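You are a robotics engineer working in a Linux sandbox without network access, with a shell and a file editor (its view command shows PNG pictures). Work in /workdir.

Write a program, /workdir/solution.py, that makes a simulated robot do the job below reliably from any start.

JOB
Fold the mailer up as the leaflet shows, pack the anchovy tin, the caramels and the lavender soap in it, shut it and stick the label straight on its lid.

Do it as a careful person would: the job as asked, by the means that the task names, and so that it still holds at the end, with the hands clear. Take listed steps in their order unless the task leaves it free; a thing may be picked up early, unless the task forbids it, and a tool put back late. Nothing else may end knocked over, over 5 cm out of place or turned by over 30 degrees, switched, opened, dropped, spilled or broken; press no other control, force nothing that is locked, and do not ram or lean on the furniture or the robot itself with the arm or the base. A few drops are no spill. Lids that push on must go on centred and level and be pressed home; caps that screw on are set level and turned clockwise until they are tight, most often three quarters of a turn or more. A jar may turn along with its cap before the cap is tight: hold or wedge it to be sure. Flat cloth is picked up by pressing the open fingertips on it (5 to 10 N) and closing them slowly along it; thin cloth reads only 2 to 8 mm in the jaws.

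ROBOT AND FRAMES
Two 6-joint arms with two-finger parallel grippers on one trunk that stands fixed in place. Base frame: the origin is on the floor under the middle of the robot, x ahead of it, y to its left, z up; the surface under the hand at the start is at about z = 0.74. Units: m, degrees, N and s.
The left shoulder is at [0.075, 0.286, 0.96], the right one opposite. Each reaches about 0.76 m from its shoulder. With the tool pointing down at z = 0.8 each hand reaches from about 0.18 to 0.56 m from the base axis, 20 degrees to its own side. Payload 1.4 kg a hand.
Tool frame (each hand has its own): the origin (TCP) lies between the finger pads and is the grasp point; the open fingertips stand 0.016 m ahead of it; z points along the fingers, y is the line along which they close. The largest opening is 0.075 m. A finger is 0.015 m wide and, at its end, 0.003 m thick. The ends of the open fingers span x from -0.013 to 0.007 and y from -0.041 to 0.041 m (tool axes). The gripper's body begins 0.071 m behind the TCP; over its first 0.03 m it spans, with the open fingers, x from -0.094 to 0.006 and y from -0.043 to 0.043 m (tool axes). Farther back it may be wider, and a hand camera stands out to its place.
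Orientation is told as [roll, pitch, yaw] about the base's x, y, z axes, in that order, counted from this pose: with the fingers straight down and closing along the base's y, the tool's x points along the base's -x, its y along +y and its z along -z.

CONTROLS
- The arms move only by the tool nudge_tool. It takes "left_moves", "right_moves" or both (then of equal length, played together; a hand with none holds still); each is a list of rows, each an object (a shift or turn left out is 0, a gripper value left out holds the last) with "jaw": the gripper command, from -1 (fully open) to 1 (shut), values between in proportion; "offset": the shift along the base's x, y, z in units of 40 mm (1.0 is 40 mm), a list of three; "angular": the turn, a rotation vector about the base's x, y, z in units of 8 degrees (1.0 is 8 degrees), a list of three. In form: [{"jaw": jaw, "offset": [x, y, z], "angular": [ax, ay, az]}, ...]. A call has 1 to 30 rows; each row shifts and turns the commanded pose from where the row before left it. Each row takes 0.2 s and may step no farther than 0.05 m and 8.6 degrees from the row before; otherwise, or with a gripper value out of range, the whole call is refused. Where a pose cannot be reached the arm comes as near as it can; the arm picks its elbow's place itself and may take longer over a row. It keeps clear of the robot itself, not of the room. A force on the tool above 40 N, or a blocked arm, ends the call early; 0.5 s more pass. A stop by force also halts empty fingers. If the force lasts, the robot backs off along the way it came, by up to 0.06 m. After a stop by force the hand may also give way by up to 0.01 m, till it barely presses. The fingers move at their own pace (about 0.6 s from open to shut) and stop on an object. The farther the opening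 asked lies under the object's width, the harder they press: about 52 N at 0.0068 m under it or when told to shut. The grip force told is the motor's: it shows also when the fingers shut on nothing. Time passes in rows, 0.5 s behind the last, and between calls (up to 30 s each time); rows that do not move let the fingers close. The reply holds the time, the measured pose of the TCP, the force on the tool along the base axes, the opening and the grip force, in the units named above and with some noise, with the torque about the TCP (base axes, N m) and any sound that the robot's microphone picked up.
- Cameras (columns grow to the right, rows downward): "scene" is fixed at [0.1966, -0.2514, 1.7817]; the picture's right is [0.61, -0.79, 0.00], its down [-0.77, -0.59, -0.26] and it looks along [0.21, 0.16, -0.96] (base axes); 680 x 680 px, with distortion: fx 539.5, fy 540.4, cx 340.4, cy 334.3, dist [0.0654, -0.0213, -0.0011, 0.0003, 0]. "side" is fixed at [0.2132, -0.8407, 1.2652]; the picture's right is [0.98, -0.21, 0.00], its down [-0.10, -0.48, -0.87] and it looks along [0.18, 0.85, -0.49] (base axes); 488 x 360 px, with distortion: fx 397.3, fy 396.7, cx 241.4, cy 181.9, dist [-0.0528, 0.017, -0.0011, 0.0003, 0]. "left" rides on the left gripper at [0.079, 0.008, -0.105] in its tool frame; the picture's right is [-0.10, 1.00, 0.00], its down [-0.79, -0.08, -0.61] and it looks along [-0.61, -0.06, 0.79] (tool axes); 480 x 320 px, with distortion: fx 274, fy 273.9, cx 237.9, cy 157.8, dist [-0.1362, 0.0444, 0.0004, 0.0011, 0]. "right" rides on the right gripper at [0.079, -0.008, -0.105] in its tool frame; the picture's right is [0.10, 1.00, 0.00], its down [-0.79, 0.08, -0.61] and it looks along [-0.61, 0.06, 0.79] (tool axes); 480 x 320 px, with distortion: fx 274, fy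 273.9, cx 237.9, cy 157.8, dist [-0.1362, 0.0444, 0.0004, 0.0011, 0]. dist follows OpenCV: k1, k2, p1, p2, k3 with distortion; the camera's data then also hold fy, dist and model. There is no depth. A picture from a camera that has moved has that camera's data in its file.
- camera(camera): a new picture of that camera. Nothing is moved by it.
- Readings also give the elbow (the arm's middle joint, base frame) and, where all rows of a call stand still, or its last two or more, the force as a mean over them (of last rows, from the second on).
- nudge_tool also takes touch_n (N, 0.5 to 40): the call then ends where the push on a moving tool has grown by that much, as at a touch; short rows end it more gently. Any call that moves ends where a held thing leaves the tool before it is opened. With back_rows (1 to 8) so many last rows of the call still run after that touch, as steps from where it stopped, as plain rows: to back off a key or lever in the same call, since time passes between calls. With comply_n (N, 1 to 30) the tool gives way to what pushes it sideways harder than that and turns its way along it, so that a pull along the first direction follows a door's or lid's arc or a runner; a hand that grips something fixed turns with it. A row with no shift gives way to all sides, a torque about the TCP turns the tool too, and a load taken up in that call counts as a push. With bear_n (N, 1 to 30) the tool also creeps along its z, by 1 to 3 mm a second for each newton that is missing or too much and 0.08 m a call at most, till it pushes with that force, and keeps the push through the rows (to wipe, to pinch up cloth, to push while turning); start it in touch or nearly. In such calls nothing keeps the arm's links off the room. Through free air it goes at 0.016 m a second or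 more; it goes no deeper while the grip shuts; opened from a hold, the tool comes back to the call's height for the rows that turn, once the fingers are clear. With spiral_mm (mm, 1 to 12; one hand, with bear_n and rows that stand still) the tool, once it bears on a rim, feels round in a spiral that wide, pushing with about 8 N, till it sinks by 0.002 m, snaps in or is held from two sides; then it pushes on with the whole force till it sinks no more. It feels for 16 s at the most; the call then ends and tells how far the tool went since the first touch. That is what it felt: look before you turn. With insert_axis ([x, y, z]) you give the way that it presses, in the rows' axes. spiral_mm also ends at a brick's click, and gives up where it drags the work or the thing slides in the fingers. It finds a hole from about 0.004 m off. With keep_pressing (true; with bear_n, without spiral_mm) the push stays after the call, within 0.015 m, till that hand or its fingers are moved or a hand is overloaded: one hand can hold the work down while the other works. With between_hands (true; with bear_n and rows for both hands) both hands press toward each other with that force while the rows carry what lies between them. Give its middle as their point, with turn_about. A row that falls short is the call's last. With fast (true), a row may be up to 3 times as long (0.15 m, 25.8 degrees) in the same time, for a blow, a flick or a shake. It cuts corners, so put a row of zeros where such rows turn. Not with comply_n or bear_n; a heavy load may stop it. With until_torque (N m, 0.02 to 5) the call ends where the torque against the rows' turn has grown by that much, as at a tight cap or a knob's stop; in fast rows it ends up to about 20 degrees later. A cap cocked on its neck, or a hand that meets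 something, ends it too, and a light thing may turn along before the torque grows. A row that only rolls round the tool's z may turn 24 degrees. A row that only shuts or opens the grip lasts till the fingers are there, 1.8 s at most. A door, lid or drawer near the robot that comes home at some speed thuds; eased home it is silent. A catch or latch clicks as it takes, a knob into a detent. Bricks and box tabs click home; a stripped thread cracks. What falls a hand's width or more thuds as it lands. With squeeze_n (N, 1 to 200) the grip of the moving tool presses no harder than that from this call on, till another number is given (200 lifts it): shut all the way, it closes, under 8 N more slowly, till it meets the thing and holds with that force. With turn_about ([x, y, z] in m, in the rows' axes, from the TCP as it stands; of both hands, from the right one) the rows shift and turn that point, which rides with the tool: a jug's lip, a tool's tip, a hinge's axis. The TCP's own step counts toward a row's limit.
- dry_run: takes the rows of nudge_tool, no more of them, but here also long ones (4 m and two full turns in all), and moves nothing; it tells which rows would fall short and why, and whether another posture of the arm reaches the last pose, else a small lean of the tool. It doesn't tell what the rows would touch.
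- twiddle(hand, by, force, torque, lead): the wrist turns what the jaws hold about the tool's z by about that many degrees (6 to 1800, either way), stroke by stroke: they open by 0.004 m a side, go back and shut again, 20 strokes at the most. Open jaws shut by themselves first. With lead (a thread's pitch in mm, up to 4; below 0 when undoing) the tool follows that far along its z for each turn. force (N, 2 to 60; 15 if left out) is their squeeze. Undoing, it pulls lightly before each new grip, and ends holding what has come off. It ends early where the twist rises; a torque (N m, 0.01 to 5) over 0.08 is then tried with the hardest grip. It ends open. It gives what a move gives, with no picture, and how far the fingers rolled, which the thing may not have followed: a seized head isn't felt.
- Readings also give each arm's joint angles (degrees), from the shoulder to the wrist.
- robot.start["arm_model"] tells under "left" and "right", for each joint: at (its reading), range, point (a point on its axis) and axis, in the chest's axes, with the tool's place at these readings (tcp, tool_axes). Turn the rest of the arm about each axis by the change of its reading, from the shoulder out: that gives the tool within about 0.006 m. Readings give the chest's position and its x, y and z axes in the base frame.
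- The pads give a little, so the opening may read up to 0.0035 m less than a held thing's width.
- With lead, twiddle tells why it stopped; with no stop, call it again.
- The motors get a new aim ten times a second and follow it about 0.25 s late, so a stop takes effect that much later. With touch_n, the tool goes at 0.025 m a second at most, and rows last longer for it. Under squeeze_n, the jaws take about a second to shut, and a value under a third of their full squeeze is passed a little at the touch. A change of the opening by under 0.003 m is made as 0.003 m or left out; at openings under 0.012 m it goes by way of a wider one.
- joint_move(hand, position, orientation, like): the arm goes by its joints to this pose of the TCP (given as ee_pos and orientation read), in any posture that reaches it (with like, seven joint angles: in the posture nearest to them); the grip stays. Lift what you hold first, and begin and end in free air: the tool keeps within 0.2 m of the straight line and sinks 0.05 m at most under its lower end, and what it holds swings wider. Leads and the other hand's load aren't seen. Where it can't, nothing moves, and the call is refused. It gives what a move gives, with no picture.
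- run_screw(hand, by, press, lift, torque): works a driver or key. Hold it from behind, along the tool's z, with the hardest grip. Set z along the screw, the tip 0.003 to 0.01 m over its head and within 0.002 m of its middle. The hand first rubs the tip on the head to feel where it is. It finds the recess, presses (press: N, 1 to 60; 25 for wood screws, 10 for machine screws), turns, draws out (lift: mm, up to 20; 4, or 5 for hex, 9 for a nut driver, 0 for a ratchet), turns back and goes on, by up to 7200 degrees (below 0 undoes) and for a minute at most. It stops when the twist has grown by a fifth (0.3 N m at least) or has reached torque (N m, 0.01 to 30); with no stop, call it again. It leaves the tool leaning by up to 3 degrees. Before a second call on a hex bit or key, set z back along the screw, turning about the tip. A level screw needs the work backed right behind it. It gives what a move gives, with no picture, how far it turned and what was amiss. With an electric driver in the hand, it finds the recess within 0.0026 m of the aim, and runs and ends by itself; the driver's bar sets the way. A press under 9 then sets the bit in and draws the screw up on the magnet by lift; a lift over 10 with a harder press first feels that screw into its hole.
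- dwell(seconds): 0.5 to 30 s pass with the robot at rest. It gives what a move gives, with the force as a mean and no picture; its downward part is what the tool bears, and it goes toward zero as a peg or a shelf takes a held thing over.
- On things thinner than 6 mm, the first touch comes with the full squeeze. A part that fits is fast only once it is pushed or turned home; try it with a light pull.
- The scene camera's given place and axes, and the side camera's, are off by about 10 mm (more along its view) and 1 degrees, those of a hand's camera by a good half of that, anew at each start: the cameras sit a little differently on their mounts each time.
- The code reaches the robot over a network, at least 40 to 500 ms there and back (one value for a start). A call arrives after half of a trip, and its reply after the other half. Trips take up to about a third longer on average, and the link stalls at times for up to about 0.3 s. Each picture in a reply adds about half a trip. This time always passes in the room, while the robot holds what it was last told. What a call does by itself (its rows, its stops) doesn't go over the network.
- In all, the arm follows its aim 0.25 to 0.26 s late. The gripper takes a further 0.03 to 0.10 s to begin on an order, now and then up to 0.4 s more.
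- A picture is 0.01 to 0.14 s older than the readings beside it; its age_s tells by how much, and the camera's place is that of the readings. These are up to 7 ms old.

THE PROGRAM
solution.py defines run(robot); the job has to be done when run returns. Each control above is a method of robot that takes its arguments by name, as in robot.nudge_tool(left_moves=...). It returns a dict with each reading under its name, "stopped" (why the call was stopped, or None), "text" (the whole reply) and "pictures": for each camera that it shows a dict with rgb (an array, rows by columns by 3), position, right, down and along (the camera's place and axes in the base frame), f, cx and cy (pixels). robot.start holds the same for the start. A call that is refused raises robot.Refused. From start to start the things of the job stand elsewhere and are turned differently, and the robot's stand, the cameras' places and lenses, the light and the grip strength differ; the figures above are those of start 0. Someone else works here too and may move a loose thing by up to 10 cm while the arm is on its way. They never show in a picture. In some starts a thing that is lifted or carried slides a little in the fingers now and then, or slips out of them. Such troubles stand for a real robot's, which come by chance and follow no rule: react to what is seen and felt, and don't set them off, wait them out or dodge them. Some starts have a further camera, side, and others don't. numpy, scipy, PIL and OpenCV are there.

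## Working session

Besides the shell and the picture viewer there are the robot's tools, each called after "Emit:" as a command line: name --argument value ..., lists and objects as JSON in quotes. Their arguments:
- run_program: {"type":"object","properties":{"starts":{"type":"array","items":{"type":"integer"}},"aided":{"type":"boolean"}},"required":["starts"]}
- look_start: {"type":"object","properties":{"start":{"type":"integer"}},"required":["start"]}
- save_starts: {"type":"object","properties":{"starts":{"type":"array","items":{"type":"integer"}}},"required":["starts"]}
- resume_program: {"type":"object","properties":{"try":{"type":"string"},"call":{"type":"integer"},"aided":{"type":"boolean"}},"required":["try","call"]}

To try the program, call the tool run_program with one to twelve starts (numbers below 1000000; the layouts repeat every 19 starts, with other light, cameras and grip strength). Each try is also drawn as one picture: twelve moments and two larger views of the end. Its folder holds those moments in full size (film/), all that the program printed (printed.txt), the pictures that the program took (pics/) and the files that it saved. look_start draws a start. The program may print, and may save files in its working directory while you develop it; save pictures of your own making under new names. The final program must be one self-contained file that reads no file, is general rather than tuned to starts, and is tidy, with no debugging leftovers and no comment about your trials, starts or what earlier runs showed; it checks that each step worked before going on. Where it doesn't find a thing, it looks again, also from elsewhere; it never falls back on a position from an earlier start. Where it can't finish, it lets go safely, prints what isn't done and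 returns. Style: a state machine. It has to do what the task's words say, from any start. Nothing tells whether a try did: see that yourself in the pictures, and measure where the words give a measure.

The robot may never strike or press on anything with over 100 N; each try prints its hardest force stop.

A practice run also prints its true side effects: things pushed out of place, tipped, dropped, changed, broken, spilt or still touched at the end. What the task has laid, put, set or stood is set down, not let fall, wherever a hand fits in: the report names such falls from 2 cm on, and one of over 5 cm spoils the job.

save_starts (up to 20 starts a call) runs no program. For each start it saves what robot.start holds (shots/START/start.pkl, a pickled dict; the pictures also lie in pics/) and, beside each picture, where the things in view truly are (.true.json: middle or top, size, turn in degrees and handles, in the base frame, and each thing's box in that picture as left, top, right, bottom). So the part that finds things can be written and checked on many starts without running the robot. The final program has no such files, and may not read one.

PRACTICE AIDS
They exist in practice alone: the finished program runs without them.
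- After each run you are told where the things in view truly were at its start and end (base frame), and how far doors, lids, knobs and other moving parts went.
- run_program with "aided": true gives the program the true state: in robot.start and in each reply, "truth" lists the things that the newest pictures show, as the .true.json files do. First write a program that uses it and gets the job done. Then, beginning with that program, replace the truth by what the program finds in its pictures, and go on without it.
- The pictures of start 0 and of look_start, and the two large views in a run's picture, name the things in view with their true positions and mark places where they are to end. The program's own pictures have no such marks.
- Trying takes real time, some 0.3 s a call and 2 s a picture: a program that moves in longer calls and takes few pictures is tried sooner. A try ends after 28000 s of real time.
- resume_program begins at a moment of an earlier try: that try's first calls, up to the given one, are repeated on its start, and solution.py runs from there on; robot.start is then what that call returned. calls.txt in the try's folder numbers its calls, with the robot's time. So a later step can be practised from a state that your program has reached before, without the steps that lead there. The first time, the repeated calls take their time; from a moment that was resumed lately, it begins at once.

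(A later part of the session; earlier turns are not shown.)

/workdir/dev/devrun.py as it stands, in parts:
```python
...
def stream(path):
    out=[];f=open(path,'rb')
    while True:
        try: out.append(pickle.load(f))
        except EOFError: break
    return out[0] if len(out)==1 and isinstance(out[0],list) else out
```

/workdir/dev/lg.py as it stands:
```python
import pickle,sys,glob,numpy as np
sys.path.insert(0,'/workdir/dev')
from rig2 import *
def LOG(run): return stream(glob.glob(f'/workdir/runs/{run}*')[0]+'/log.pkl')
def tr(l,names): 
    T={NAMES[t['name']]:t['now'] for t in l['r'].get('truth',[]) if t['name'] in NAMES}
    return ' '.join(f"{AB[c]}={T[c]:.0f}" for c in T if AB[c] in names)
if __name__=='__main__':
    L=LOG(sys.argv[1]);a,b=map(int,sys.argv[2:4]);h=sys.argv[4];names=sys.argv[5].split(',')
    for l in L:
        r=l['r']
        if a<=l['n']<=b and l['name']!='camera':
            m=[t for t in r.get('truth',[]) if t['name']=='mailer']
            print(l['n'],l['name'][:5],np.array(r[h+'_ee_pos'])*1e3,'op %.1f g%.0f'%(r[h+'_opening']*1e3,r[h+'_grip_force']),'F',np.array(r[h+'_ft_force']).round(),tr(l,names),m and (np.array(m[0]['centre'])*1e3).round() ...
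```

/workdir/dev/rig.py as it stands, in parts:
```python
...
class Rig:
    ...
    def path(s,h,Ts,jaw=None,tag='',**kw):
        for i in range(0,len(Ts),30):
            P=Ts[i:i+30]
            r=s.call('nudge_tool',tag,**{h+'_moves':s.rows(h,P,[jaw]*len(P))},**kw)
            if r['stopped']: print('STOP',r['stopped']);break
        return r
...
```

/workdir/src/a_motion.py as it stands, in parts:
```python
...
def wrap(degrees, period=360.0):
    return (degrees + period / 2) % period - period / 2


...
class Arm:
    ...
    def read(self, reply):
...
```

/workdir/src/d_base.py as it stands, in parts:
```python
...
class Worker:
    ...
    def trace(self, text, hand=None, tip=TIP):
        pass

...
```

```bash
cd /workdir; cat src/c_room.py
```

```text
# ---------------------------------------------------------------- keeping clear

def arm_balls():
    """Balls that cover an arm: link, place, radius and which way the ball goes with the jaws."""
    balls = [(0, x, 0, 0.007, 0.05, 0) for x in (-0.2, -0.165, -0.125, -0.085, -0.045)]
    balls += [(0, -0.25, 0, -0.044, 0.066, 0), (1, -0.036, 0, 0.027, 0.047, 0), (1, 0.07, 0, -0.067, 0.031, 0),
              (1, 0.103, 0, -0.069, 0.025, 0), (1, 0.045, 0, -0.03, 0.035, 0), (1, 0.03, 0, -0.04, 0.03, 0), (1, 0.04, 0, -0.074, 0.033, 0),
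              (2, 0, 0, -0.03, 0.03, 0), (3, -0.044, 0, -0.14, 0.031, 0), (3, -0.044, 0, -0.11, 0.031, 0),
              (3, 0.088, 0, -0.115, 0.025, 0), (3, 0.04, 0, -0.125, 0.012, 0)]
    pairs = [(1, 0, 0.012, 0, 0.033, 0), (3, -0.1, 0.034, -0.099, 0.013, 0), (3, -0.085, 0.035, -0.105, 0.016, 0),
             (3, -0.044, 0.04, -0.1, 0.014, 0)]
    pairs += [(3, x, y, -0.086, 0.015, 0) for x in (-0.08, -0.056, -0.032, -0.009) for y in (0.01, 0.029)]
    for z, thick in ((-0.06, 0.024), (-0.045, 0.017), (-0.03, 0.011), (-0.018, 0.008), (-0.008, 0.006), (0.002, 0.0045), (0.01, 0.0035)):
        r = max(thick / 2, 0.003)
        back = np.interp(z, [-0.058, -0.03, 0.016], [-0.094, -0.047, -0.005]) + 1.3 * r
        count = int((0.007 - back) / max(1.5 * r, 0.008)) + 2
        pairs += [(3, x, thick - r, z, r, 1) for x in np.linspace(0.007 - r, min(back, 0.007 - r), count)]
    return np.array(balls + pairs + [(k, x, -y, z, r, -j) for k, x, y, z, r, j in pairs])


BALLS = arm_balls()
RADII = BALLS[:, 4]


def balls_at(arm, q, opening, balls=BALLS):
    """The middles of an arm's balls; q and the opening may be stacks."""
    T, points, axes = arm.chain(q)
    pitch, top, roll = axes[..., 3, :], SIDE[arm.name] * axes[..., 4, :], -SIDE[arm.name] * axes[..., 5, :]
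    fore = unit(points[..., 3, :] - points[..., 2, :])
    fore = fore * np.cos(0.24) + np.cross(pitch, fore) * np.sin(0.24)
    links = [np.stack([fore, pitch, np.cross(fore, pitch), points[..., 3, :]], -2),
             np.stack([top, pitch, np.cross(top, pitch), points[..., 3, :]], -2),
             np.stack([top, np.cross(roll, top), roll, points[..., 5, :]], -2), np.swapaxes(T[..., :3, :], -1, -2)]
    local = np.c_[balls[:, 1:4], np.ones(len(balls))]
    middles = np.empty(q.shape[:-1] + (len(balls), 3))
    for k, link in enumerate(links):
        middles[..., balls[:, 0] == k, :] = local[balls[:, 0] == k] @ link
    return place(arm.foot(arm.errors), middles + balls[:, 5:6] * (np.asarray(opening)[..., None] / 2 * T[..., :3, 1])[..., None, :])


class Slab:
    """A convex outline with a thickness, standing on the x-y plane of a pose."""

    def __init__(self, pose, outline, thickness):
        outline = cv2.convexHull(np.float32(outline))[:, 0].astype(float)
        sides = unit(np.roll(outline, -1, 0) - outline)
        normals = np.c_[sides[:, 1], -sides[:, 0]]
        normals = np.vstack([normals, unit(normals + np.roll(normals, 1, 0))])
        planes = np.c_[normals, 0 * normals[:, 0], -(normals * np.vstack([outline, outline])).sum(1)]
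        self.planes = np.vstack([[0, 0, 1, -thickness / 2], planes]) @ inverse(pose)
        self.half = thickness / 2

    def distance(self, points):
        """How far points lie outside the slab; below zero inside it."""
        off = self.planes[:, :3] @ points.reshape(-1, 3).T + self.planes[:, 3:]
        beside, above = off[1:].max(0), abs(off[0]) - self.half
        outside = np.hypot(np.maximum(beside, 0), np.maximum(above, 0))
        return (outside + np.minimum(np.maximum(beside, above), 0)).reshape(points.shape[:-1])


def off_robot(arm, points):
    """How far points lie from the robot's trunk and shoulders, as told by the foot of an arm."""
    x, y, z = np.moveaxis(place(inverse(arm.foot(arm.errors)), points), -1, 0)
    ahead, above = x - 0.16, abs(z - 0.8275) - 0.0375
    trunk = np.hypot(np.maximum(ahead, 0), np.maximum(above, 0)) + np.minimum(np.maximum(ahead, above), 0)
    return np.minimum(trunk, np.sqrt((x - 0.065) ** 2 + (abs(y) - 0.3) ** 2 + np.maximum(z - 0.96, 0) ** 2) - 0.055)


def between(balls, radii, others, other_radii):
    """The least room between two sets of balls, or stacks of sets."""
    squares = (balls ** 2).sum(-1)[..., None] + (others ** 2).sum(-1)[..., None, :] - 2 * balls @ np.swapaxes(others, -1, -2)
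    return (np.sqrt(np.maximum(squares, 0)) - radii[:, None] - other_radii).min((-1, -2))


class Router:
    """Finds ways for one arm between slabs, the table, the robot and the other arm."""

    def __init__(self, hands, hand, slabs, opening, load=None):
        self.arm, self.slabs, self.opening, self.load = hands[hand], slabs, opening, load
        other = hands[OTHER[hand]]
        self.other = balls_at(other, other.posture(other.goal), other.opening)

    def room(self, poses):
        """The least room (m) that is left at each pose."""
        poses = np.asarray(poses)
        q = self.arm.posture(poses)
        balls, radii = balls_at(self.arm, q, self.opening), RADII
        rooms = [self.arm.slack(q), (off_robot(self.arm, balls) - radii).min(-1) - 0.008,
                 between(balls, radii, self.other, radii) - 0.008,
                 (balls[..., 2] - radii + np.where(BALLS[:, 5] == 0, -0.004, 0.03)).min(-1) - TABLE]
        if self.load is not None:
            balls, radii = np.concatenate([balls, place(poses, self.load)], -2), np.r_[radii, [0.009] * len(self.load)]
        return np.min(rooms + [(slab.distance(balls) - radii).min(-1) for slab in self.slabs], 0)

    def route(self, goal, margin=0.02):
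        """Poses that lead to the goal."""
        start, s = self.arm.goal, SIDE[self.arm.name]
        first, last = self.room([start, goal])
        if last < -0.01:
            raise Trouble(f"the {self.arm.name} hand has no room at {np.round(goal[:3, 3], 3)}")
        ends = np.array([np.r_[place(T, TIP), attitude(T[:3, :3])] for T in (start, goal)])
        home = np.array([0.3, s * 0.28, TABLE + 0.14, 0, 12, 0])
        ways = [[], [np.r_[home[:3], ends[1, 3:]]], [np.r_[home[:3], ends[0, 3:]]], [home], list(ends + [0, 0, 0.05, 0, 0, 0])]
        chance = np.random.default_rng(0)
        for k in range(200):
            count = 1 if k < 70 else 2
            middles = [ends[0] + (ends[1] - ends[0]) * (j + chance.uniform(0.1, 0.9)) / count for j in range(count)]
            ways.append([m + [-0.02, s * 0.04, 0.04, 0, 5, 0] + chance.normal(0, [0.05, 0.08, 0.04, 30, 12, 12]) for m in middles])
        best, most = None, -0.025
        for way in ways:
            poses = [tip_at(v[:3], aim(*v[3:])) for v in way] + [goal]
            path = np.array([T for A, B in zip([start] + poses, poses) for T in line(A, B, 0.022, 8.0)])
            due = np.minimum(margin, np.minimum(*[room - 0.003 + 0.15 * length(place(path, TIP) - end[:3])
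                                                  for room, end in zip((first, last), ends)]))
            spare = (self.room(path) - due).min()
            if spare > most and self.arm.slack(self.arm.posture(path)).min() > min(first, last, 0.002) - 0.002:
                best, most = poses, spare
            if most >= -0.001:
                break
        if best is None:
            raise Trouble(f"the {self.arm.name} hand finds no way to {np.round(goal[:3, 3], 3)}")
        return best
```

```bash
cd /workdir; ls runs/095_start13/*.pkl; sed -n 1,200p dev/rig2.py | grep -n -E '^def |^class ' ; python3 - <<'EOF'
import sys; sys.path.insert(0,'/workdir/dev')
from lg import *
for l in LOG('095_start13'):
    r=l['r']
    if l['name']!='camera' and (60<=l['n']<=80 or 98<=l['n']<=112):
        print(l['n'],l['name'][:5],*[f"{h[0]} {(np.array(r[h+'_ee_pos'])*1e3).round()} {np.round(r[h+'_orientation'])} q{np.round(r[h+'_joint angles'])}" for h in HANDS])
EOF
```

```text
runs/095_start13/ctx_126.pkl
runs/095_start13/ctx_155.pkl
runs/095_start13/ctx_188.pkl
runs/095_start13/ctx_58.pkl
runs/095_start13/ctx_93.pkl
runs/095_start13/log.pkl
runs/095_start13/looks.pkl
10:def true_pose(spy,n):
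13:def _trace(self,text,hand=None,tip=TIP):
23:def view(self,camera,picture=None):
29:def locate(self,thing,stirred=0.0,slack={},anywhere=False):
47:def top():
49:def begin(robot,run=None,n=0):
57:def keep(w):
59:def drive(w,state='choosing',until=None,most=99,mishaps=3,tries=3):
74:def _ti(s,*a): _init(s,*a);print('  !!',*a,[f.name for f in traceback.extract_stack()][-6:-1])
76:def finish(spy):
60 nudge l [361. 152. 770.] [-26.  -8.  22.] q[ 14.  25.   0. 133.   0.  74.  37.] r [ 285. -504.  984.] [3. 1. 1.] q[-38.  17.   0.  85.  81.  89. -39.]
61 joint l [362. 152. 770.] [-26.  -8.  22.] q[ 14.  25.   0. 133.   0.  74.  37.] r [ 285. -504.  984.] [3. 1. 1.] q[-38.  17.   0.  85.  81.  89. -39.]
62 nudge l [361. 152. 770.] [-26.  -8.  22.] q[ 14.  25.   0. 133.   0.  74.  37.] r [411. -11. 773.] [28. -8. 16.] q[29. 49.  0. 87. 30. 65. 14.]
66 nudge l [358. 153. 759.] [-25.  -7.  21.] q[ 14.  27.   0. 134.  -2.  74.  37.] r [408. -15. 758.] [27. -7. 16.] q[29. 51.  0. 87. 28. 65. 14.]
67 nudge l [392. 166. 760.] [-25. -11. -11.] q[ 11.  37.   0. 114.  19.  65.  -1.] r [330.  -7. 756.] [ 25.  -8. -16.] q[ 39.  34.   0. 123.  -2.  82.  55.]
68 nudge l [385. 164. 759.] [-26. -10. -12.] q[ 11.  37.   0. 114.  19.  64.  -1.] r [333.   0. 760.] [ 26.  -8. -16.] q[ 39.  34.   0. 122.  -2.  82.  55.]
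69 nudge l [384. 163. 759.] [-26. -10. -12.] q[ 11.  37.   0. 114.  19.  64.  -1.] r [328.  -6. 755.] [ 25.  -8. -16.] q[ 39.  34.   0. 123.  -2.  82.  55.]
70 nudge l [384. 163. 759.] [-26. -10. -12.] q[ 11.  37.   0. 114.  19.  64.  -1.] r [329.  -3. 756.] [ 25.  -8. -16.] q[ 39.  34.   0. 122.  -2.  82.  55.]
73 nudge l [398. 164. 760.] [-25. -11. -21.] q[ 11.  41.   0. 106.  28.  64. -10.] r [309.   5. 756.] [ 24.  -8. -24.] q[ 44.  32.   0. 127.  -4.  88.  67.]
74 nudge l [398. 163. 760.] [-25. -11. -24.] q[ 12.  41.   0. 104.  30.  63. -14.] r [309.   5. 756.] [ 24.  -8. -24.] q[ 44.  32.   0. 127.  -4.  88.  67.]
75 nudge l [395. 164. 760.] [-26.  -9. -26.] q[ 12.  43.   0. 102.  33.  63. -16.] r [309.   5. 756.] [ 24.  -8. -24.] q[ 44.  32.   0. 127.  -4.  88.  67.]
76 nudge l [385. 165. 760.] [-26.  -7. -27.] q[ 12.  42.   0. 103.  35.  63. -16.] r [308.   5. 756.] [ 24.  -8. -24.] q[ 44.  32.   0. 127.  -4.  88.  67.]
79 nudge l [385. 165. 760.] [-26.  -8. -27.] q[ 12.  42.   0. 103.  34.  63. -17.] r [308.   5. 755.] [ 25.  -8. -26.] q[ 44.  31.   0. 128.  -5.  89.  68.]
80 nudge l [385. 165. 760.] [-26.  -8. -27.] q[ 12.  42.   0. 103.  35.  63. -17.] r [308.   5. 755.] [ 25.  -8. -26.] q[ 44.  31.   0. 128.  -5.  89.  69.]
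101 nudge l [366. 155. 759.] [-25.  -8.  18.] q[ 13.  28.   0. 131.   0.  73.  32.] r [406. -19. 758.] [27. -7. 13.] q[29. 49.  0. 91. 25. 66. 17.]
102 nudge l [388. 164. 759.] [-26. -10.  -8.] q[ 11.  36.   0. 115.  18.  65.   2.] r [344. -12. 756.] [ 26.  -8. -14.] q[ 37.  35.   0. 121.  -1.  80.  50.]
103 nudge l [384. 164. 759.] [-26.  -9.  -8.] q[ 11.  36.   0. 115.  18.  64.   2.] r [341. -11. 756.] [ 25.  -8. -13.] q[ 37.  35.   0. 120.   0.  80.  50.]
106 nudge l [404. 161. 760.] [-25. -12. -22.] q[ 12.  41.   0. 104.  28.  63. -11.] r [312.   2. 755.] [ 25.  -8. -25.] q[ 43.  32.   0. 128.  -5.  88.  67.]
107 nudge l [404. 161. 760.] [-25. -11. -26.] q[ 12.  43.   0. 102.  31.  63. -15.] r [312.   2. 755.] [ 25.  -8. -26.] q[ 44.  32.   0. 128.  -5.  88.  68.]
108 nudge l [402. 161. 760.] [-25. -11. -28.] q[ 12.  43.   0. 100.  33.  63. -17.] r [312.   2. 755.] [ 25.  -8. -26.] q[ 44.  31.   0. 128.  -5.  88.  68.]
109 nudge l [400. 161. 760.] [-25. -10. -29.] q[ 12.  44.   0. 100.  35.  63. -18.] r [312.   2. 755.] [ 25.  -8. -26.] q[ 44.  31.   0. 128.  -5.  88.  68.]
112 nudge l [411. 157. 760.] [-25. -11. -35.] q[ 13.  47.   0.  94.  40.  63. -24.] r [310.   6. 754.] [ 23.  -8. -37.] q[ 46.  31.   0. 128.  -3.  94.  80.]
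```

```bash
cd /workdir; cat > dev/sl.py <<'EOF'
"""slides: forces, lags and what the mailer did"""
import sys; sys.path.insert(0,'/workdir/dev')
from lg import *
import re
for d in sorted(glob.glob('/workdir/runs/%s*'%sys.argv[1])):
    L={l['n']:l for l in stream(d+'/log.pkl')}
    ns=[int(m[1]) for m in re.finditer(r'\[(\d+)\] lags \[\S*\s*\S+\s+\S+\s+\S+\s*\S*\]',open(d+'/trace.txt').read())]
    first=[n for n in ns if n-1 not in ns]
    print(d[-11:])
    for n in first[:int(sys.argv[2])]:
        k=n-1
        while L[k]['name']=='camera': k-=1
        e=n
        while e+1 in ns: e+=1
        def mail(r):
            m=[t for t in r.get('truth',[]) if t['name']=='mailer']
            return (np.array(m[0]['centre'][:2])*1e3,m[0]['yaw']) if m else (np.zeros(2),0)
        a,b=L[k]['r'],L[e]['r']
        (p0,y0),(p1,y1)=mail(a),mail(b)
        s=''
        for h in HANDS:
            def tip(r):
                R=Rotation.from_euler("xyz", r[h+"_orientation"], degrees=True).as_matrix()@DOWN
                return (np.array(r[h+'_ee_pos'])+R@TIP)[:2]*1e3
            exp=p1+rz(y1-y0)[:2,:2]@(tip(a)-p0)
            s+=f" {h[0]} went {np.linalg.norm(tip(b)-tip(a)):3.0f} slip {np.linalg.norm(tip(b)-exp):3.0f} Fz {a[h+'_ft_force'][2]:4.1f} {L[n]['r'][h+'_ft_force'][2]:4.1f} z{a[h+'_ee_pos'][2]*1e3-740:.0f}"
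        print(f"  {n} turn {wrap(y1-y0):4.0f}{s}")
EOF
python3 dev/sl.py 095_start13 10; python3 dev/sl.py 095_start3 10;  python3 dev/sl.py 095_start11 8; python3 dev/sl.py 095_start7 20
```

```text
095_start13
  67 turn  -18 l went  34 slip  16 Fz 12.6  4.5 z19 r went  75 slip  40 Fz  8.5  0.0 z18
  69 turn    0 l went   1 slip   1 Fz  8.3  7.4 z19 r went   8 slip   8 Fz -2.1 10.2 z20
  73 turn   -3 l went  12 slip   7 Fz  7.1  4.1 z19 r went  20 slip  16 Fz  8.2  1.5 z16
  102 turn   -5 l went  21 slip  16 Fz 13.1  5.5 z19 r went  59 slip  49 Fz  8.8  1.0 z18
  106 turn   -5 l went  17 slip  13 Fz  6.9  4.0 z19 r went  30 slip  19 Fz  1.0  2.2 z16
  135 turn   -8 l went  33 slip  24 Fz 14.0  4.1 z19 r went  78 slip  58 Fz  9.5  1.8 z18
  137 turn    0 l went   1 slip   1 Fz  7.9  7.1 z19 r went   0 slip   0 Fz  9.5  9.5 z15
  164 turn   -6 l went  23 slip  18 Fz 12.6  4.7 z19 r went  64 slip  48 Fz  9.0  1.6 z18
  168 turn   -4 l went  12 slip  11 Fz  6.1  3.6 z19 r went  35 slip  25 Fz  0.8  1.0 z16
/095_start3
  70 turn    0 l went  41 slip  41 Fz  5.5  5.2 z42 r went   0 slip   0 Fz -2.0 -2.2 z247
  72 turn    0 l went   1 slip   1 Fz  8.3  8.6 z41 r went   0 slip   0 Fz -1.9 -2.8 z247
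  117 turn    0 l went 117 slip 117 Fz  4.2  3.8 z37 r went   0 slip   0 Fz  0.8 -0.2 z179
  138 turn  -13 l went  59 slip  34 Fz 12.1  5.0 z23 r went  26 slip   9 Fz  9.0  5.0 z22
  140 turn    0 l went   2 slip   2 Fz  3.3  3.3 z23 r went   0 slip   0 Fz  7.0 11.0 z24
  144 turn   -5 l went  34 slip  24 Fz  3.8  3.5 z22 r went   7 slip   3 Fz 10.7  5.3 z24
  146 turn    0 l went   0 slip   0 Fz  6.3  3.7 z21 r went   1 slip   1 Fz  5.1  9.3 z25
  150 turn   -1 l went  22 slip  20 Fz  2.4  4.3 z22 r went   2 slip   1 Fz 10.2  4.7 z24
  152 turn    0 l went   1 slip   1 Fz  5.8  3.3 z20 r went   0 slip   0 Fz  9.2  7.8 z24
  156 turn   -2 l went  16 slip  11 Fz  3.4  3.8 z21 r went   1 slip   1 Fz  7.9  3.9 z25
095_start11
  67 turn  -11 l went  41 slip  11 Fz  8.5  5.4 z18 r went  43 slip   9 Fz  9.3  1.7 z19
  71 turn   -3 l went  12 slip   5 Fz  4.7  5.4 z19 r went  12 slip   5 Fz  6.4  0.7 z18
  75 turn   -1 l went   5 slip   3 Fz  5.9  5.9 z18 r went   4 slip   3 Fz  5.0 -0.2 z17
  220 turn  -22 l went  95 slip  44 Fz 11.8  2.6 z19 r went  79 slip  12 Fz  9.9  3.3 z22
  222 turn    0 l went   0 slip   0 Fz  6.8  6.3 z20 r went   1 slip   1 Fz  4.1  3.7 z20
  226 turn   -9 l went  47 slip  10 Fz  5.8  3.2 z20 r went  13 slip   4 Fz  3.3  2.5 z19
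  246 turn  -19 l went  91 slip  26 Fz 10.2  3.8 z18 r went  46 slip   6 Fz 11.1  4.4 z20
  250 turn   -4 l went  28 slip  14 Fz  5.1  3.2 z20 r went   6 slip   3 Fz  2.9  2.3 z17
/095_start7
  69 turn    0 l went 157 slip 157 Fz 14.2  2.8 z29 r went   0 slip   0 Fz -1.4 -0.2 z246
  71 turn    0 l went   1 slip   1 Fz  4.5  6.9 z31 r went   0 slip   0 Fz -0.1 -0.3 z246
  94 turn    0 l went 169 slip 169 Fz  9.9  3.2 z28 r went   0 slip   0 Fz -0.4 -0.4 z245
  96 turn    0 l went   0 slip   0 Fz  2.1  4.0 z29 r went   0 slip   0 Fz  0.5  0.3 z245
  117 turn   16 l went  49 slip  12 Fz  9.4  1.8 z16 r went  73 slip  36 Fz 13.9  4.5 z15
  123 turn    5 l went  13 slip   1 Fz  0.5  2.0 z12 r went  40 slip  32 Fz  2.0  4.5 z18
  267 turn   -2 l went  80 slip  15 Fz 13.3  6.0 z13 r went  75 slip  19 Fz  9.0  4.7 z17
  269 turn    0 l went   1 slip   1 Fz  5.6  6.2 z14 r went  16 slip  16 Fz  3.5  0.9 z18
  273 turn   -1 l went  14 slip   3 Fz  7.7  5.6 z14 r went  15 slip   7 Fz  0.3  4.0 z19
  277 turn    1 l went   5 slip   1 Fz  5.2  0.7 z15 r went  11 slip   4 Fz  5.5  4.6 z18
  470 turn  -10 l went  73 slip  15 Fz 10.3  2.3 z14 r went 113 slip  20 Fz  9.0  2.7 z16
  472 turn    0 l went   0 slip   0 Fz  8.8  8.8 z19 r went   0 slip   0 Fz  2.2  9.1 z16
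  476 turn   -1 l went  15 slip   2 Fz 10.0 -0.3 z19 r went  19 slip   1 Fz  9.7  2.9 z16
  745 turn    5 l went 100 slip  14 Fz 22.1  4.1 z12 r went  93 slip   4 Fz 10.8  4.0 z18
  747 turn    0 l went   3 slip   3 Fz  0.4  0.8 z12 r went   1 slip   1 Fz 11.1 13.2 z18
  751 turn   -4 l went   8 slip   2 Fz  0.6  7.2 z13 r went   2 slip   6 Fz 10.4  1.7 z18
  755 turn    0 l went   0 slip   0 Fz  2.5  2.4 z12 r went   1 slip   1 Fz  2.2  1.5 z20
  757 turn   -1 l went   1 slip   1 Fz  3.1  0.5 z12 r went   3 slip   2 Fz  0.7  0.0 z19
  903 turn    0 l went   0 slip   0 Fz -1.1 -0.8 z176 r went   0 slip   0 Fz -1.6 -1.9 z15
  905 turn    0 l went   0 slip   0 Fz -1.6 -1.0 z176 r went  27 slip  27 Fz -2.0 -1.3 z25
```

View /workdir/runs/095_start13/film.png

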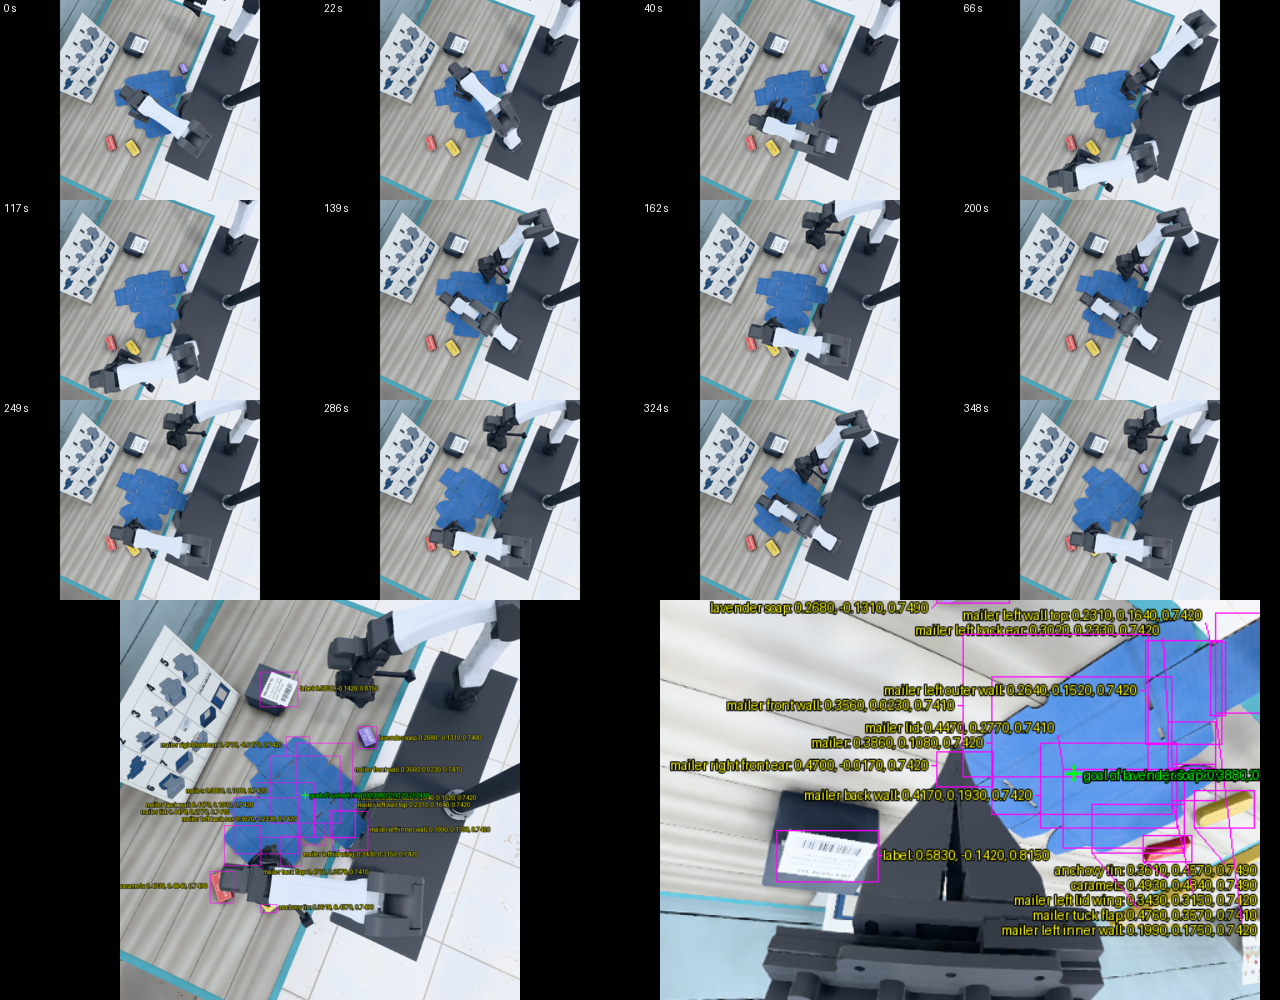

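```bash
cd /workdir; for s in 0 1 2 4 6 8 9 10; do python3 dev/sl.py 095_start$s 12 2>/dev/null | awk -v s=$s '/start/{p=($0 ~ "start"s"$")} p' | awk '/start/ || ($6+0>18 && $15+0>18)'; done
```

```text
/095_start0
  111 turn   -1 l went  81 slip  16 Fz 10.7  1.3 z22 r went  77 slip  12 Fz  9.6  6.9 z19
  133 turn   -1 l went  62 slip  15 Fz 10.2  2.6 z22 r went  60 slip  12 Fz  9.4  6.6 z19
  935 turn    2 l went  98 slip   2 Fz  6.4  5.7 z82 r went  98 slip   1 Fz  8.6  5.2 z83
  955 turn    3 l went  82 slip   1 Fz  5.3  5.6 z83 r went  83 slip   2 Fz  8.5  4.7 z82
/095_start1
  88 turn   15 l went  41 slip  10 Fz 10.7  0.1 z17 r went 104 slip  35 Fz 11.0  4.8 z23
  122 turn   12 l went  33 slip   9 Fz  9.3  0.9 z17 r went  89 slip  33 Fz 11.2  5.1 z20
  159 turn    6 l went  21 slip   4 Fz  8.3  0.2 z17 r went  68 slip  34 Fz 10.3  6.8 z21
/095_start2
  101 turn  -11 l went  69 slip  23 Fz 12.3  5.2 z23 r went  53 slip  13 Fz  8.7  1.8 z19
  128 turn  -11 l went  73 slip  28 Fz 11.5  6.8 z24 r went  51 slip  11 Fz  8.1  1.5 z17
  475 turn   -5 l went  64 slip  18 Fz  9.5  5.0 z23 r went  71 slip  18 Fz 11.1  1.5 z16
/095_start4
  93 turn    7 l went  58 slip  11 Fz  8.9  3.9 z16 r went  48 slip   8 Fz 11.4  8.0 z20
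  133 turn   20 l went  36 slip   5 Fz  7.5  2.5 z18 r went  55 slip  24 Fz 14.3  6.8 z27
/095_start6
  59 turn    3 l went  36 slip   9 Fz  8.3  1.4 z17 r went  24 slip   2 Fz  8.5  1.6 z14
  205 turn   -4 l went  56 slip   9 Fz  9.0  0.7 z16 r went  72 slip  14 Fz  8.2  2.7 z15
  228 turn   -4 l went  62 slip  13 Fz  9.2  0.9 z15 r went  75 slip  16 Fz 10.4  2.3 z14
/095_start8
  183 turn   12 l went  63 slip  14 Fz  8.9  2.7 z16 r went  67 slip  18 Fz 14.4  5.6 z20
  447 turn  -15 l went  38 slip  10 Fz  9.4  5.4 z16 r went  80 slip  15 Fz 11.5  2.1 z18
  516 turn   12 l went  30 slip   7 Fz  9.0  2.5 z16 r went  83 slip  38 Fz 19.6  4.5 z18
/095_start9
  67 turn    9 l went  52 slip  12 Fz 10.1  5.3 z18 r went  73 slip  17 Fz 10.9  3.8 z17
  434 turn   14 l went  49 slip   8 Fz  9.3  3.6 z16 r went  43 slip   8 Fz 12.8  6.7 z16
095_start10
  67 turn    3 l went  33 slip   5 Fz  9.5  8.8 z19 r went  43 slip   9 Fz 10.2  8.1 z15
  246 turn   -6 l went  47 slip   9 Fz 10.3  8.4 z19 r went  81 slip  12 Fz 10.9  2.4 z16
  271 turn   -3 l went  72 slip  12 Fz 10.8  8.1 z19 r went  68 slip  11 Fz 11.2  2.4 z15
  296 turn   -1 l went  96 slip  16 Fz  9.1  7.6 z19 r went  98 slip  20 Fz 12.8  5.3 z14
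  539 turn    3 l went  30 slip   8 Fz  9.3  1.9 z20 r went  30 slip  10 Fz  9.2  4.3 z14
```

```bash
cd /workdir; grep -n -E '!!' runs/095_start{1,8,7}/trace.txt | cut -c1-200; awk '/== shut the lid/{p=1} p' runs/095_start7/trace.txt | grep -v -E 'locate|scan|snapshot|forked|SEE (feeder|anch|cara|lav)' | cut -c1-190 | sed -n 1,75p
```

```text
runs/095_start1/trace.txt:109:  !! the right hand can't reach [0.5 0.1 0.8] ['arrange', 'slide', 'take_along', 'follow', 'plan']
runs/095_start1/trace.txt:149:  !! the right hand can't reach [0.5 0.1 0.8] ['arrange', 'slide', 'take_along', 'follow', 'plan']
runs/095_start1/trace.txt:180:  !! stopped in row 7 (right hand): the arm was blocked (hand on something outside); the commanded pose is now the measured one ['swing', 'follow', 'follow', 'send', 'pla
runs/095_start1/trace.txt:241:  !! stopped in row 3 (right hand): the arm was blocked (hand on something outside); the commanded pose is now the measured one ['swing', 'follow', 'follow', 'send', 'pla
runs/095_start8/trace.txt:74:  !! the right hand can't reach [ 0.5 -0.1  0.8] ['arrange', 'slide', 'take_along', 'follow', 'plan']
runs/095_start8/trace.txt:618:  !! stopped in row 5 (left hand): the held thing left the tool; the commanded pose is now the measured one ['rise', 'go', 'follow', 'send', 'play']
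runs/095_start7/trace.txt:96:  !! the right hand can't reach [0.5 0.  0.8] ['arrange', 'slide', 'take_along', 'follow', 'plan']
runs/095_start7/trace.txt:699:  !! the right hand has no room at [ 0.6 -0.2  0.8] ['pack', 'pick', 'near_good', 'travel', 'route']
runs/095_start7/trace.txt:902:  !! the left hand can't reach [0.4 0.1 0.8] ['arrange', 'slide', 'take_along', 'follow', 'plan']
runs/095_start7/trace.txt:929:  !! the left hand can't reach [0.4 0.1 0.8] ['arrange', 'slide', 'take_along', 'follow', 'plan']
runs/095_start7/trace.txt:954:  !! the left hand can't reach [0.4 0.1 0.8] ['arrange', 'slide', 'take_along', 'follow', 'plan']
runs/095_start7/trace.txt:970:  !! stopped in row 21 (right hand): the force on the tool passed its limit at 40 N (the readings are from after the stop); the commanded pose is now the measured one ['t
  [1205] == shut the lid (110,)
  [1206] room r 12
  [1210] SEE mailer  383 10 y-14.8 err -8 -3 0.2 0.2s
   [1218] STOPPED stopped in row 3 (right hand): the held thing left the tool; the commanded pose is now the measured one
   [1220] STOPPED stopped in row 1 (right hand): the held thing left the tool; the commanded pose is now the measured one
  [1229] room r 85
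  [1234] SEE mailer  387 12 y-15.3 err -9 -1 -0.3 L=93(80) T=90(98) 0.3s
  [1234] SEE mailer  387 12 y-15.3 err -9 -1 -0.3 L=93(80) T=90(98) 0.3s
  [1234] rooms [-453.]
  [1234] station for 1 steps
  [1234] to [395. -10.] 12 in 6
  [1235] room l 16
  [1237] room r 0
  [1241] SEE mailer  387 14 y-15.4 err -9 -0 -0.4 L=93(80) T=90(98) 0.2s
  [1243] lags [ 1.6  6.2 18.5 -7.5]
  [1244] lags [-5.7 -2.  16.5 -6.1]
  [1245] lags [ 2.   4.3 16.6 -6.1]
  [1248] search mailer 0.82
  [1248] SEE mailer  373 0 y-9.5 err -9 -1 -0.5 L=93(79) T=90(98) 0.8s
  !! the left hand can't reach [0.4 0.1 0.8] ['arrange', 'slide', 'take_along', 'follow', 'plan']
While arranging: the left hand can't reach [0.4 0.1 0.8]
  [1253] room r 75
  [1255] room l 82
  [1260] SEE mailer  373 0 y-9.6 err -9 -1 -0.6 L=94(79) T=90(98) 0.3s
  [1260] SEE mailer  373 0 y-9.6 err -9 -1 -0.6 L=94(79) T=90(98) 0.3s
  [1260] search feeder 1.21
  [1260] rooms [-297.7]
  [1260] station for 1 steps
  [1260] to [395. -10.] 12 in 5
  [1261] room l 16
  [1263] room r -1
  [1267] SEE mailer  372 -1 y-9.7 err -10 -2 -0.7 L=94(79) T=90(98) 0.2s
  [1269] lags [ 6.7  1.1 15.5 -7.6]
  [1270] lags [-9.6 -0.1 16.4 -7.9]
  [1271] lags [ 7.9  0.9 17.  -7.5]
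  [1274] search mailer 0.80
  [1274] SEE mailer  375 -9 y-10.2 err -8 -1 -0.2 0.8s
  !! the left hand can't reach [0.4 0.1 0.8] ['arrange', 'slide', 'take_along', 'follow', 'plan']
While arranging: the left hand can't reach [0.4 0.1 0.8]
  [1279] room r 78
  [1281] room l 82
  [1286] SEE mailer  375 -9 y-10.3 err -8 -1 -0.3 0.3s
  [1286] SEE mailer  375 -9 y-10.3 err -8 -1 -0.3 0.3s
  [1286] rooms [-275.1]
  [1286] station for 1 steps
  [1286] to [395. -10.] 12 in 6
  [1287] room r -3
  [1289] room l 16
  [1293] SEE mailer  375 -8 y-10.4 err -8 -0 -0.4 0.2s
  [1295] lags [2.6 0.5 3.4 4.5]
  [1296] lags [ 1.5 -0.   4.   4.3]
  [1297] lags [ 1.7  0.1 -0.5  2.2]
  [1299] search mailer 0.80
  [1299] SEE mailer  367 -9 y-7.1 err -9 -0 -0.1 0.8s
  !! the left hand can't reach [0.4 0.1 0.8] ['arrange', 'slide', 'take_along', 'follow', 'plan']
While arranging: the left hand can't reach [0.4 0.1 0.8]
  [1304] room r 71
  [1306] room l 75
  [1311] SEE mailer  367 -10 y-7.2 err -9 -1 -0.2 0.3s
  [1311] SEE mailer  367 -10 y-7.2 err -9 -1 -0.2 0.3s
  [1311] rooms [-215.1]
  [1311] station for 1 steps
  [1311] to [395. -10.] 12 in 5
  [1312] room r -3
   [1313] STOPPED stopped in row 21 (right hand): the force on the tool passed its limit at 40 N (the readings are from after the stop); the commanded pose is now the measured one
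  !! stopped in row 21 (right hand): the force on the tool passed its limit at 40 N (the readings are from after the stop); the commanded pose is now the measured one ['travel', 'go', 'follo
While arranging: stopped in row 21 (right hand): the force on the tool passed its limit at 40 N (the readings are from after the stop); the commanded pose is now the measured one
  [1317] room r 71
  [1322] SEE mailer  367 -10 y-7.2 err -9 -1 -0.2 0.3s
  [1322] SEE mailer  367 -10 y-7.2 err -9 -1 -0.2 L=96(92) 0.3s
END arranging 1322 4205s 16:21 BW=91 FW=90 LBE=90? LFE=90? LIW=86 LLW=92 LOW=90 LWT=93 L=92 RBE=90? RFE=90? RIW=87 RLW=91 ROW=90 RWT=92 TF=88 | 376 -9 741 y-7 t0
cpu 173s mem 253MB
```

```bash
cd /workdir; sed -n 1,135p src/c_sight.py; sed -n 318,375p src/c_sight.py
```

```text
# ---------------------------------------------------------------- seeing

class Part:
    """A convex piece of a thing, with marks along its edges at which pictures are measured."""

    def __init__(self, thing, name, outline, thickness, pose=np.eye(4), creases=()):
        self.thing, self.name, self.thickness, self.pose = thing, name, thickness, pose
        outline = outline[cv2.convexHull(outline.astype(np.float32), returnPoints=False)[:, 0]]
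        sides = np.roll(outline, -1, 0) - outline
        outward = unit(np.c_[sides[:, 1], -sides[:, 0], 0 * sides[:, 0]])
        cut = [thing == "mailer" and not any(abs((a + side / 2 - p[:2]) @ out[:2]) < 1e-4 for p, out in creases)
               for a, side in zip(outline, sides)]
        planes = np.r_[[[0, 0, -1, 0], [0, 0, 1, -thickness]], np.c_[outward, -(outward[:, :2] * outline).sum(1)]]
        self.planes, self.cut = np.resize(planes, (10, 4)), np.resize([False, False] + cut, 10)
        self.corners = np.r_[np.c_[outline, [0] * len(outline)], np.c_[outline, [thickness] * len(outline)]]
        marks = [(*(a + unit(side) * along), 0, *out, is_cut) for a, side, out, is_cut in zip(outline, sides, outward, cut)
                 for along in np.linspace(0.005, length(side) - 0.005, int(length(side) / 0.008))]
        self.marks = np.array([m for m in marks if not (name == "lid" and m[0] > 0.205 or name == "front" and abs(m[1]) < 0.014)])


def make_parts():
    parts = [Part("mailer", name, outline, CARD, creases=[p[1:3] for n, p in PANELS.items() if p[0] and name in (n, p[0])])
             for name, (_, _, _, outline) in PANELS.items()]
    parts += [Part(name, name, rectangle(*good["size"][:2]), good["size"][2]) for name, good in GOODS.items()]
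    parts += [Part("feeder", "block", FEEDER, FEEDER_TOP - 0.002), Part("feeder", "label", LABEL, 0.0002, frame(FEEDER_TOP * UP))]
    parts += [Part("label", "label", LABEL, 0.0002)]
    return parts + [Part("leaflet", "drawing", rectangle(0.046, 0.064) + [up, y], 0.0002, LEAFLET)
                    for up in (0.066, 0.195) for y in np.linspace(-0.157, 0.157, 5)]


PARTS = make_parts()
# For each thing: weights on red, green, blue and a constant that all give more than zero on it,
# weights that make it stand out from what is around it, and the least step that these make at its edge.
COLOURS = {
    "mailer": ([[-1.8, 0, 1, -0.06], [0, -1.22, 1, -0.03]], [-0.25, -0.75, 1], 0.13),
    "anchovy tin": ([[1, 0, -1.7, -0.1], [-0.62, 1, 0, 0]], [0.5, 0.5, -1], 0.2),
    "caramels": ([[1, -1.55, 0, -0.08], [1, 0, -1.4, 0]], [1, -1, 0], 0.2),
    "lavender soap": ([[0, -1.17, 1, -0.05], [1, -0.97, 0, 0]], [0.5, -1, 0.5], 0.1),
    "feeder": ([[-1, -1, -1, 2.1], [1.9, 0, -1, 0.05], [-1, 0, 0.98, 0]], [1, 0, 0], 0.25),
    "label": ([[1, 0, 0, -0.6]], [1, 0, 0], 0.25),
    "leaflet": ([[-1.14, 0, 1, -0.02], [0, -1.04, 1, 0]], [-1, 0, 1], 0.1),
}
TEAL = [[-1.35, 1, 0, -0.03], [0, 1, -0.8, 0], [-1.35, 0, 1, 0]]
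GRID = 0.003


def twist(point, axis):
    """Velocity at the origin and spin of a turn about an axis through a point."""
    return np.concatenate([np.cross(point, axis), axis], -1)


def cast(origin, rays, planes):
    """For each ray, the first part that it meets (-1 for none) and the plane of that part."""
    slope = (rays.astype(np.float32) @ planes[..., :3].reshape(-1, 3).T.astype(np.float32)).reshape(len(rays), -1, 10)
    way = -(planes @ np.r_[origin, 1]).astype(np.float32) / (slope + np.float32(1e-12))
    entries = np.where(slope < 0, way, -np.inf)
    entry = entries.max(-1)
    entry[(entry > np.where(slope < 0, np.inf, way).min(-1)) | (entry < 0)] = np.inf
    each, first = np.arange(len(rays)), entry.argmin(1)
    return np.where(np.isfinite(entry[each, first]), first, -1), entries[each, first].argmax(-1)


class View:
    """A picture in which the table has its true colour, with what the robot hides in it."""

    def __init__(self, camera, picture, hands):
        self.camera, self.size = camera, np.array(picture["rgb"].shape[1::-1])
        self.focal, self.middle = np.array([picture["f"], picture["fy"]]), np.array([picture["cx"], picture["cy"]])
        self.dist = np.array(picture["dist"], float)
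        axes = Rotation.from_matrix(np.transpose([picture[k] for k in ("right", "down", "along")])).as_matrix()
        self.told = frame(picture["position"], axes)
        if camera in HANDS:
            arm = hands[camera]
            self.joints, self.mount = (arm.q, arm.weight(arm.q), arm.play), inverse(arm.chain(arm.q)[0]) @ self.told
        rgb = picture["rgb"].astype(np.float32)
        table = self.sample(rgb, self.pixels(self.told, plane(0.3, 0.65, -0.55, 0.55, TABLE, 0.008))).reshape(-1, 3)
        table = table[(table.max(1) < 1.5 * table.min(1)) & (table.min(1) > 80)]
        table = np.percentile(table, 60, axis=0) if len(table) > 40 else np.array([190, 181, 167])
        self.rgb = rgb * np.float32([1.05, 1.0, 0.92] / table)
        self.hidden, self.shades = np.zeros(rgb.shape[:2], np.float32), {}

    def pixels(self, pose, points):
        local = (points - pose[:3, 3]) @ pose[:3, :3]
        x, y = np.moveaxis(local[..., :2] / np.maximum(local[..., 2:], 1e-3), -1, 0)
        k1, k2, p1, p2, k3 = self.dist
        r2 = x * x + y * y
        swell = 1 + r2 * (k1 + r2 * (k2 + r2 * k3))
        bent = np.stack([x * swell + 2 * p1 * x * y + p2 * (r2 + 2 * x * x), y * swell + p1 * (r2 + 2 * y * y) + 2 * p2 * x * y], -1)
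        return np.where((r2 < 2.8)[..., None] & (local[..., 2:] > 0.01), bent * self.focal + self.middle, -999.0)

    def rays(self, pose, pixels):
        flat = cv2.undistortPoints(((pixels - self.middle) / self.focal).reshape(-1, 1, 2), np.eye(3), self.dist)[:, 0]
        return np.c_[flat, np.ones(len(flat))] @ pose[:3, :3].T

    @staticmethod
    def sample(image, pixels, outside=0.0):
        return cv2.remap(image, pixels.astype(np.float32), None, cv2.INTER_LINEAR, borderValue=(outside,) * 3)

    def hide(self, pose, balls, radii):
        for ball, radius, pixel in zip(balls - pose[:3, 3], radii, self.pixels(pose, balls)):
            if pixel[0] > -900 and length(ball) > radius + 0.03:
                size = self.focal[0] * radius * length(ball) / (ball @ pose[:3, 2]) ** 2
                cv2.circle(self.hidden, (int(pixel[0]), int(pixel[1])), int(size + 3), 1.0, -1)

    def clear(self, pixels):
        return (self.sample(self.hidden, pixels[None], 1.0)[0] < 0.01) & ((pixels > 4) & (pixels < self.size - 5)).all(1)

    def coloured(self, tests):
        tests = np.array(tests, np.float32)
        return (self.rgb @ tests[:, :3].T + tests[:, 3] > 0).all(-1).astype(np.float32)

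    def edges(self, thing, pixels, across, thin, reach):
        """How far along its normal the nearest edge, or thin line, lies from each pixel; NaN if none is within reach."""
        _, weights, least = COLOURS[thing]
        if thing not in self.shades:
            self.shades[thing] = self.rgb @ np.float32(weights)
        steps = np.arange(-int(reach.max()) - 4, int(reach.max()) + 4.1, 0.5)
        lines, along = pixels[:, None] + steps[:, None] * across[:, None], across[:, None, ::-1] * [1, -1]
        shade = sum(self.sample(self.shades[thing], lines + k * along, np.nan) for k in (-1.3, 0, 1.3)) / 3

        def at(k):
            return shade[:, 6 + k:shade.shape[1] - 6 + k]

        thin, steps = thin[:, None], steps[7:-7]
        strength = np.where(thin, (at(-5) + at(5)) / 2 - at(0), at(-2) - at(2))
        real = np.where(thin, np.minimum(at(-6), at(6)) - at(0) > 0.6 * least,
                        (at(-5) - at(5) > least) & (at(5) < 0.6 * at(-5)) & (strength > 0.3 * (at(-5) - at(5))))
        before, peak, after = strength[:, :-2], strength[:, 1:-1], strength[:, 2:]
        distance = np.where(real[:, 1:-1] & (peak >= before) & (peak > after), abs(steps), np.inf)
        best = np.arange(len(pixels)), distance.argmin(1)
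        offset = steps[best[1]] + 0.25 * (before - after)[best] / np.minimum((before + after - 2 * peak)[best], -1e-6)
        found = distance[best] <= reach
        return np.where(found & self.clear(pixels + np.where(found, offset, 0)[:, None] * across), offset, np.nan)
            arm.recalibrate(state[STATE[hand]].copy())

    def scan(self, views, creases, angles, step, panel):
        """For each of these angles of some creases, how well the pictures agree with a panel and those that hang on it."""
        scores, spots = [], [STATE["creases"].start + CREASES.index(c) for c in creases]
        for angle in angles:
            state, score = self.state.copy(), 0.0
            state[spots], state[STATE["creases"].stop:] = np.radians(angle), 0
            for marks in self.all_marks(views, state, lambda part: part.thing == "mailer" and panel in hinges(part.name) + ["floor"]):
                swing = abs(marks["rows"][:, spots].sum(1)) * np.radians(step)
                score += np.where(np.isfinite(self.misses(marks, state, 1.5 + 2 * marks["noise"] + swing / 2)), 1, -0.6).sum()
            scores.append(score)
        return np.array(scores)

    def from_above(self, view, tests, grid):
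        """A picture laid on a grid: above zero where it has a colour, below where it hasn't, zero where it can't be seen."""
        signs = (2 * view.coloured(tests) - 0.6) * (1 - view.hidden)
        return view.sample(signs, view.pixels(self.camera(view, self.state)[0], grid))

    def outline(self, view, thing, pose, height):
        """A thing at a pose as a camera would lay it on a level plane: 1 on its colour, -1 round it, else 0."""
        eye, panels = self.camera(view, self.state)[0][:3, 3], folded(dict(zip(CREASES, np.degrees(self.state[STATE["creases"]]))))
        shapes = []
        for part in PARTS:
            if part.thing == thing:
                corners = place(pose @ (panels[part.name] if thing == "mailer" else part.pose), part.corners)
                laid = eye + (corners - eye) * ((eye[2] - height) / np.maximum(eye[2] - corners[:, 2:], 0.4 * (eye[2] - height)))
                shapes.append((np.round((laid - pose[:3, 3])[:, 1::-1] / GRID * 16).astype(np.int32), part.name != "label"))
        half = max(abs(shape).max() for shape, _ in shapes) // 16 + 6
        inside, ring = np.zeros((2, 2 * half + 1, 2 * half + 1), np.uint8)
        for shape, own in shapes:
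            cv2.fillConvexPoly(inside, cv2.convexHull(shape + 16 * half), int(own), shift=4)
            cv2.fillConvexPoly(ring, cv2.convexHull(shape + 16 * half), 1, shift=4)
        return 2.0 * np.float32(inside) - cv2.dilate(ring, np.ones((9, 9), np.uint8)), half

    def find(self, views, thing, area, yaws, height=TABLE):
        """Search an area (near, far, right, left) for a thing. Gives its likeliest pose, and how well it matches."""
        level = height + {"mailer": CARD, "feeder": FEEDER_TOP, "leaflet": 0.0}.get(thing, 0.014)
        border, best = 0.45 if thing in ("mailer", "leaflet") else 0.18, (None, 0.0)
        maps = [self.from_above(view, COLOURS[thing][0], plane(*(np.array(area) + [-border, border] * 2), level)) for view in views]
        margin, middle = round(border / GRID), (np.mean(area[:2]), np.mean(area[2:]))
        for _ in range(2):
            best = (best[0], 0.0)
            for yaw in yaws:
                scores = 0
                for view, signs in zip(views, maps):
                    shape, half = self.outline(view, thing, frame([*middle, height], rz(yaw)), level)
                    shape = np.where(shape > 0, 0.5 / (shape > 0).sum(), shape * 0.5 / (shape < 0).sum()).astype(np.float32)
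                    match = cv2.filter2D(signs, -1, shape, borderType=cv2.BORDER_CONSTANT)
                    scores = scores + np.maximum(match[margin:-margin, margin:-margin], 0) ** 2
                x, y = np.unravel_index(scores.argmax(), scores.shape)
                if np.sqrt(scores[x, y]) > best[1]:
                    best = frame([area[0] + x * GRID, area[2] + y * GRID, height], rz(yaw)), np.sqrt(scores[x, y])
            if best[0] is None:
                break
            middle, yaws = best[0][:2, 3], heading(best[0]) + np.linspace(-1, 1, 9) * (yaws[1] - yaws[0])
        return best
```

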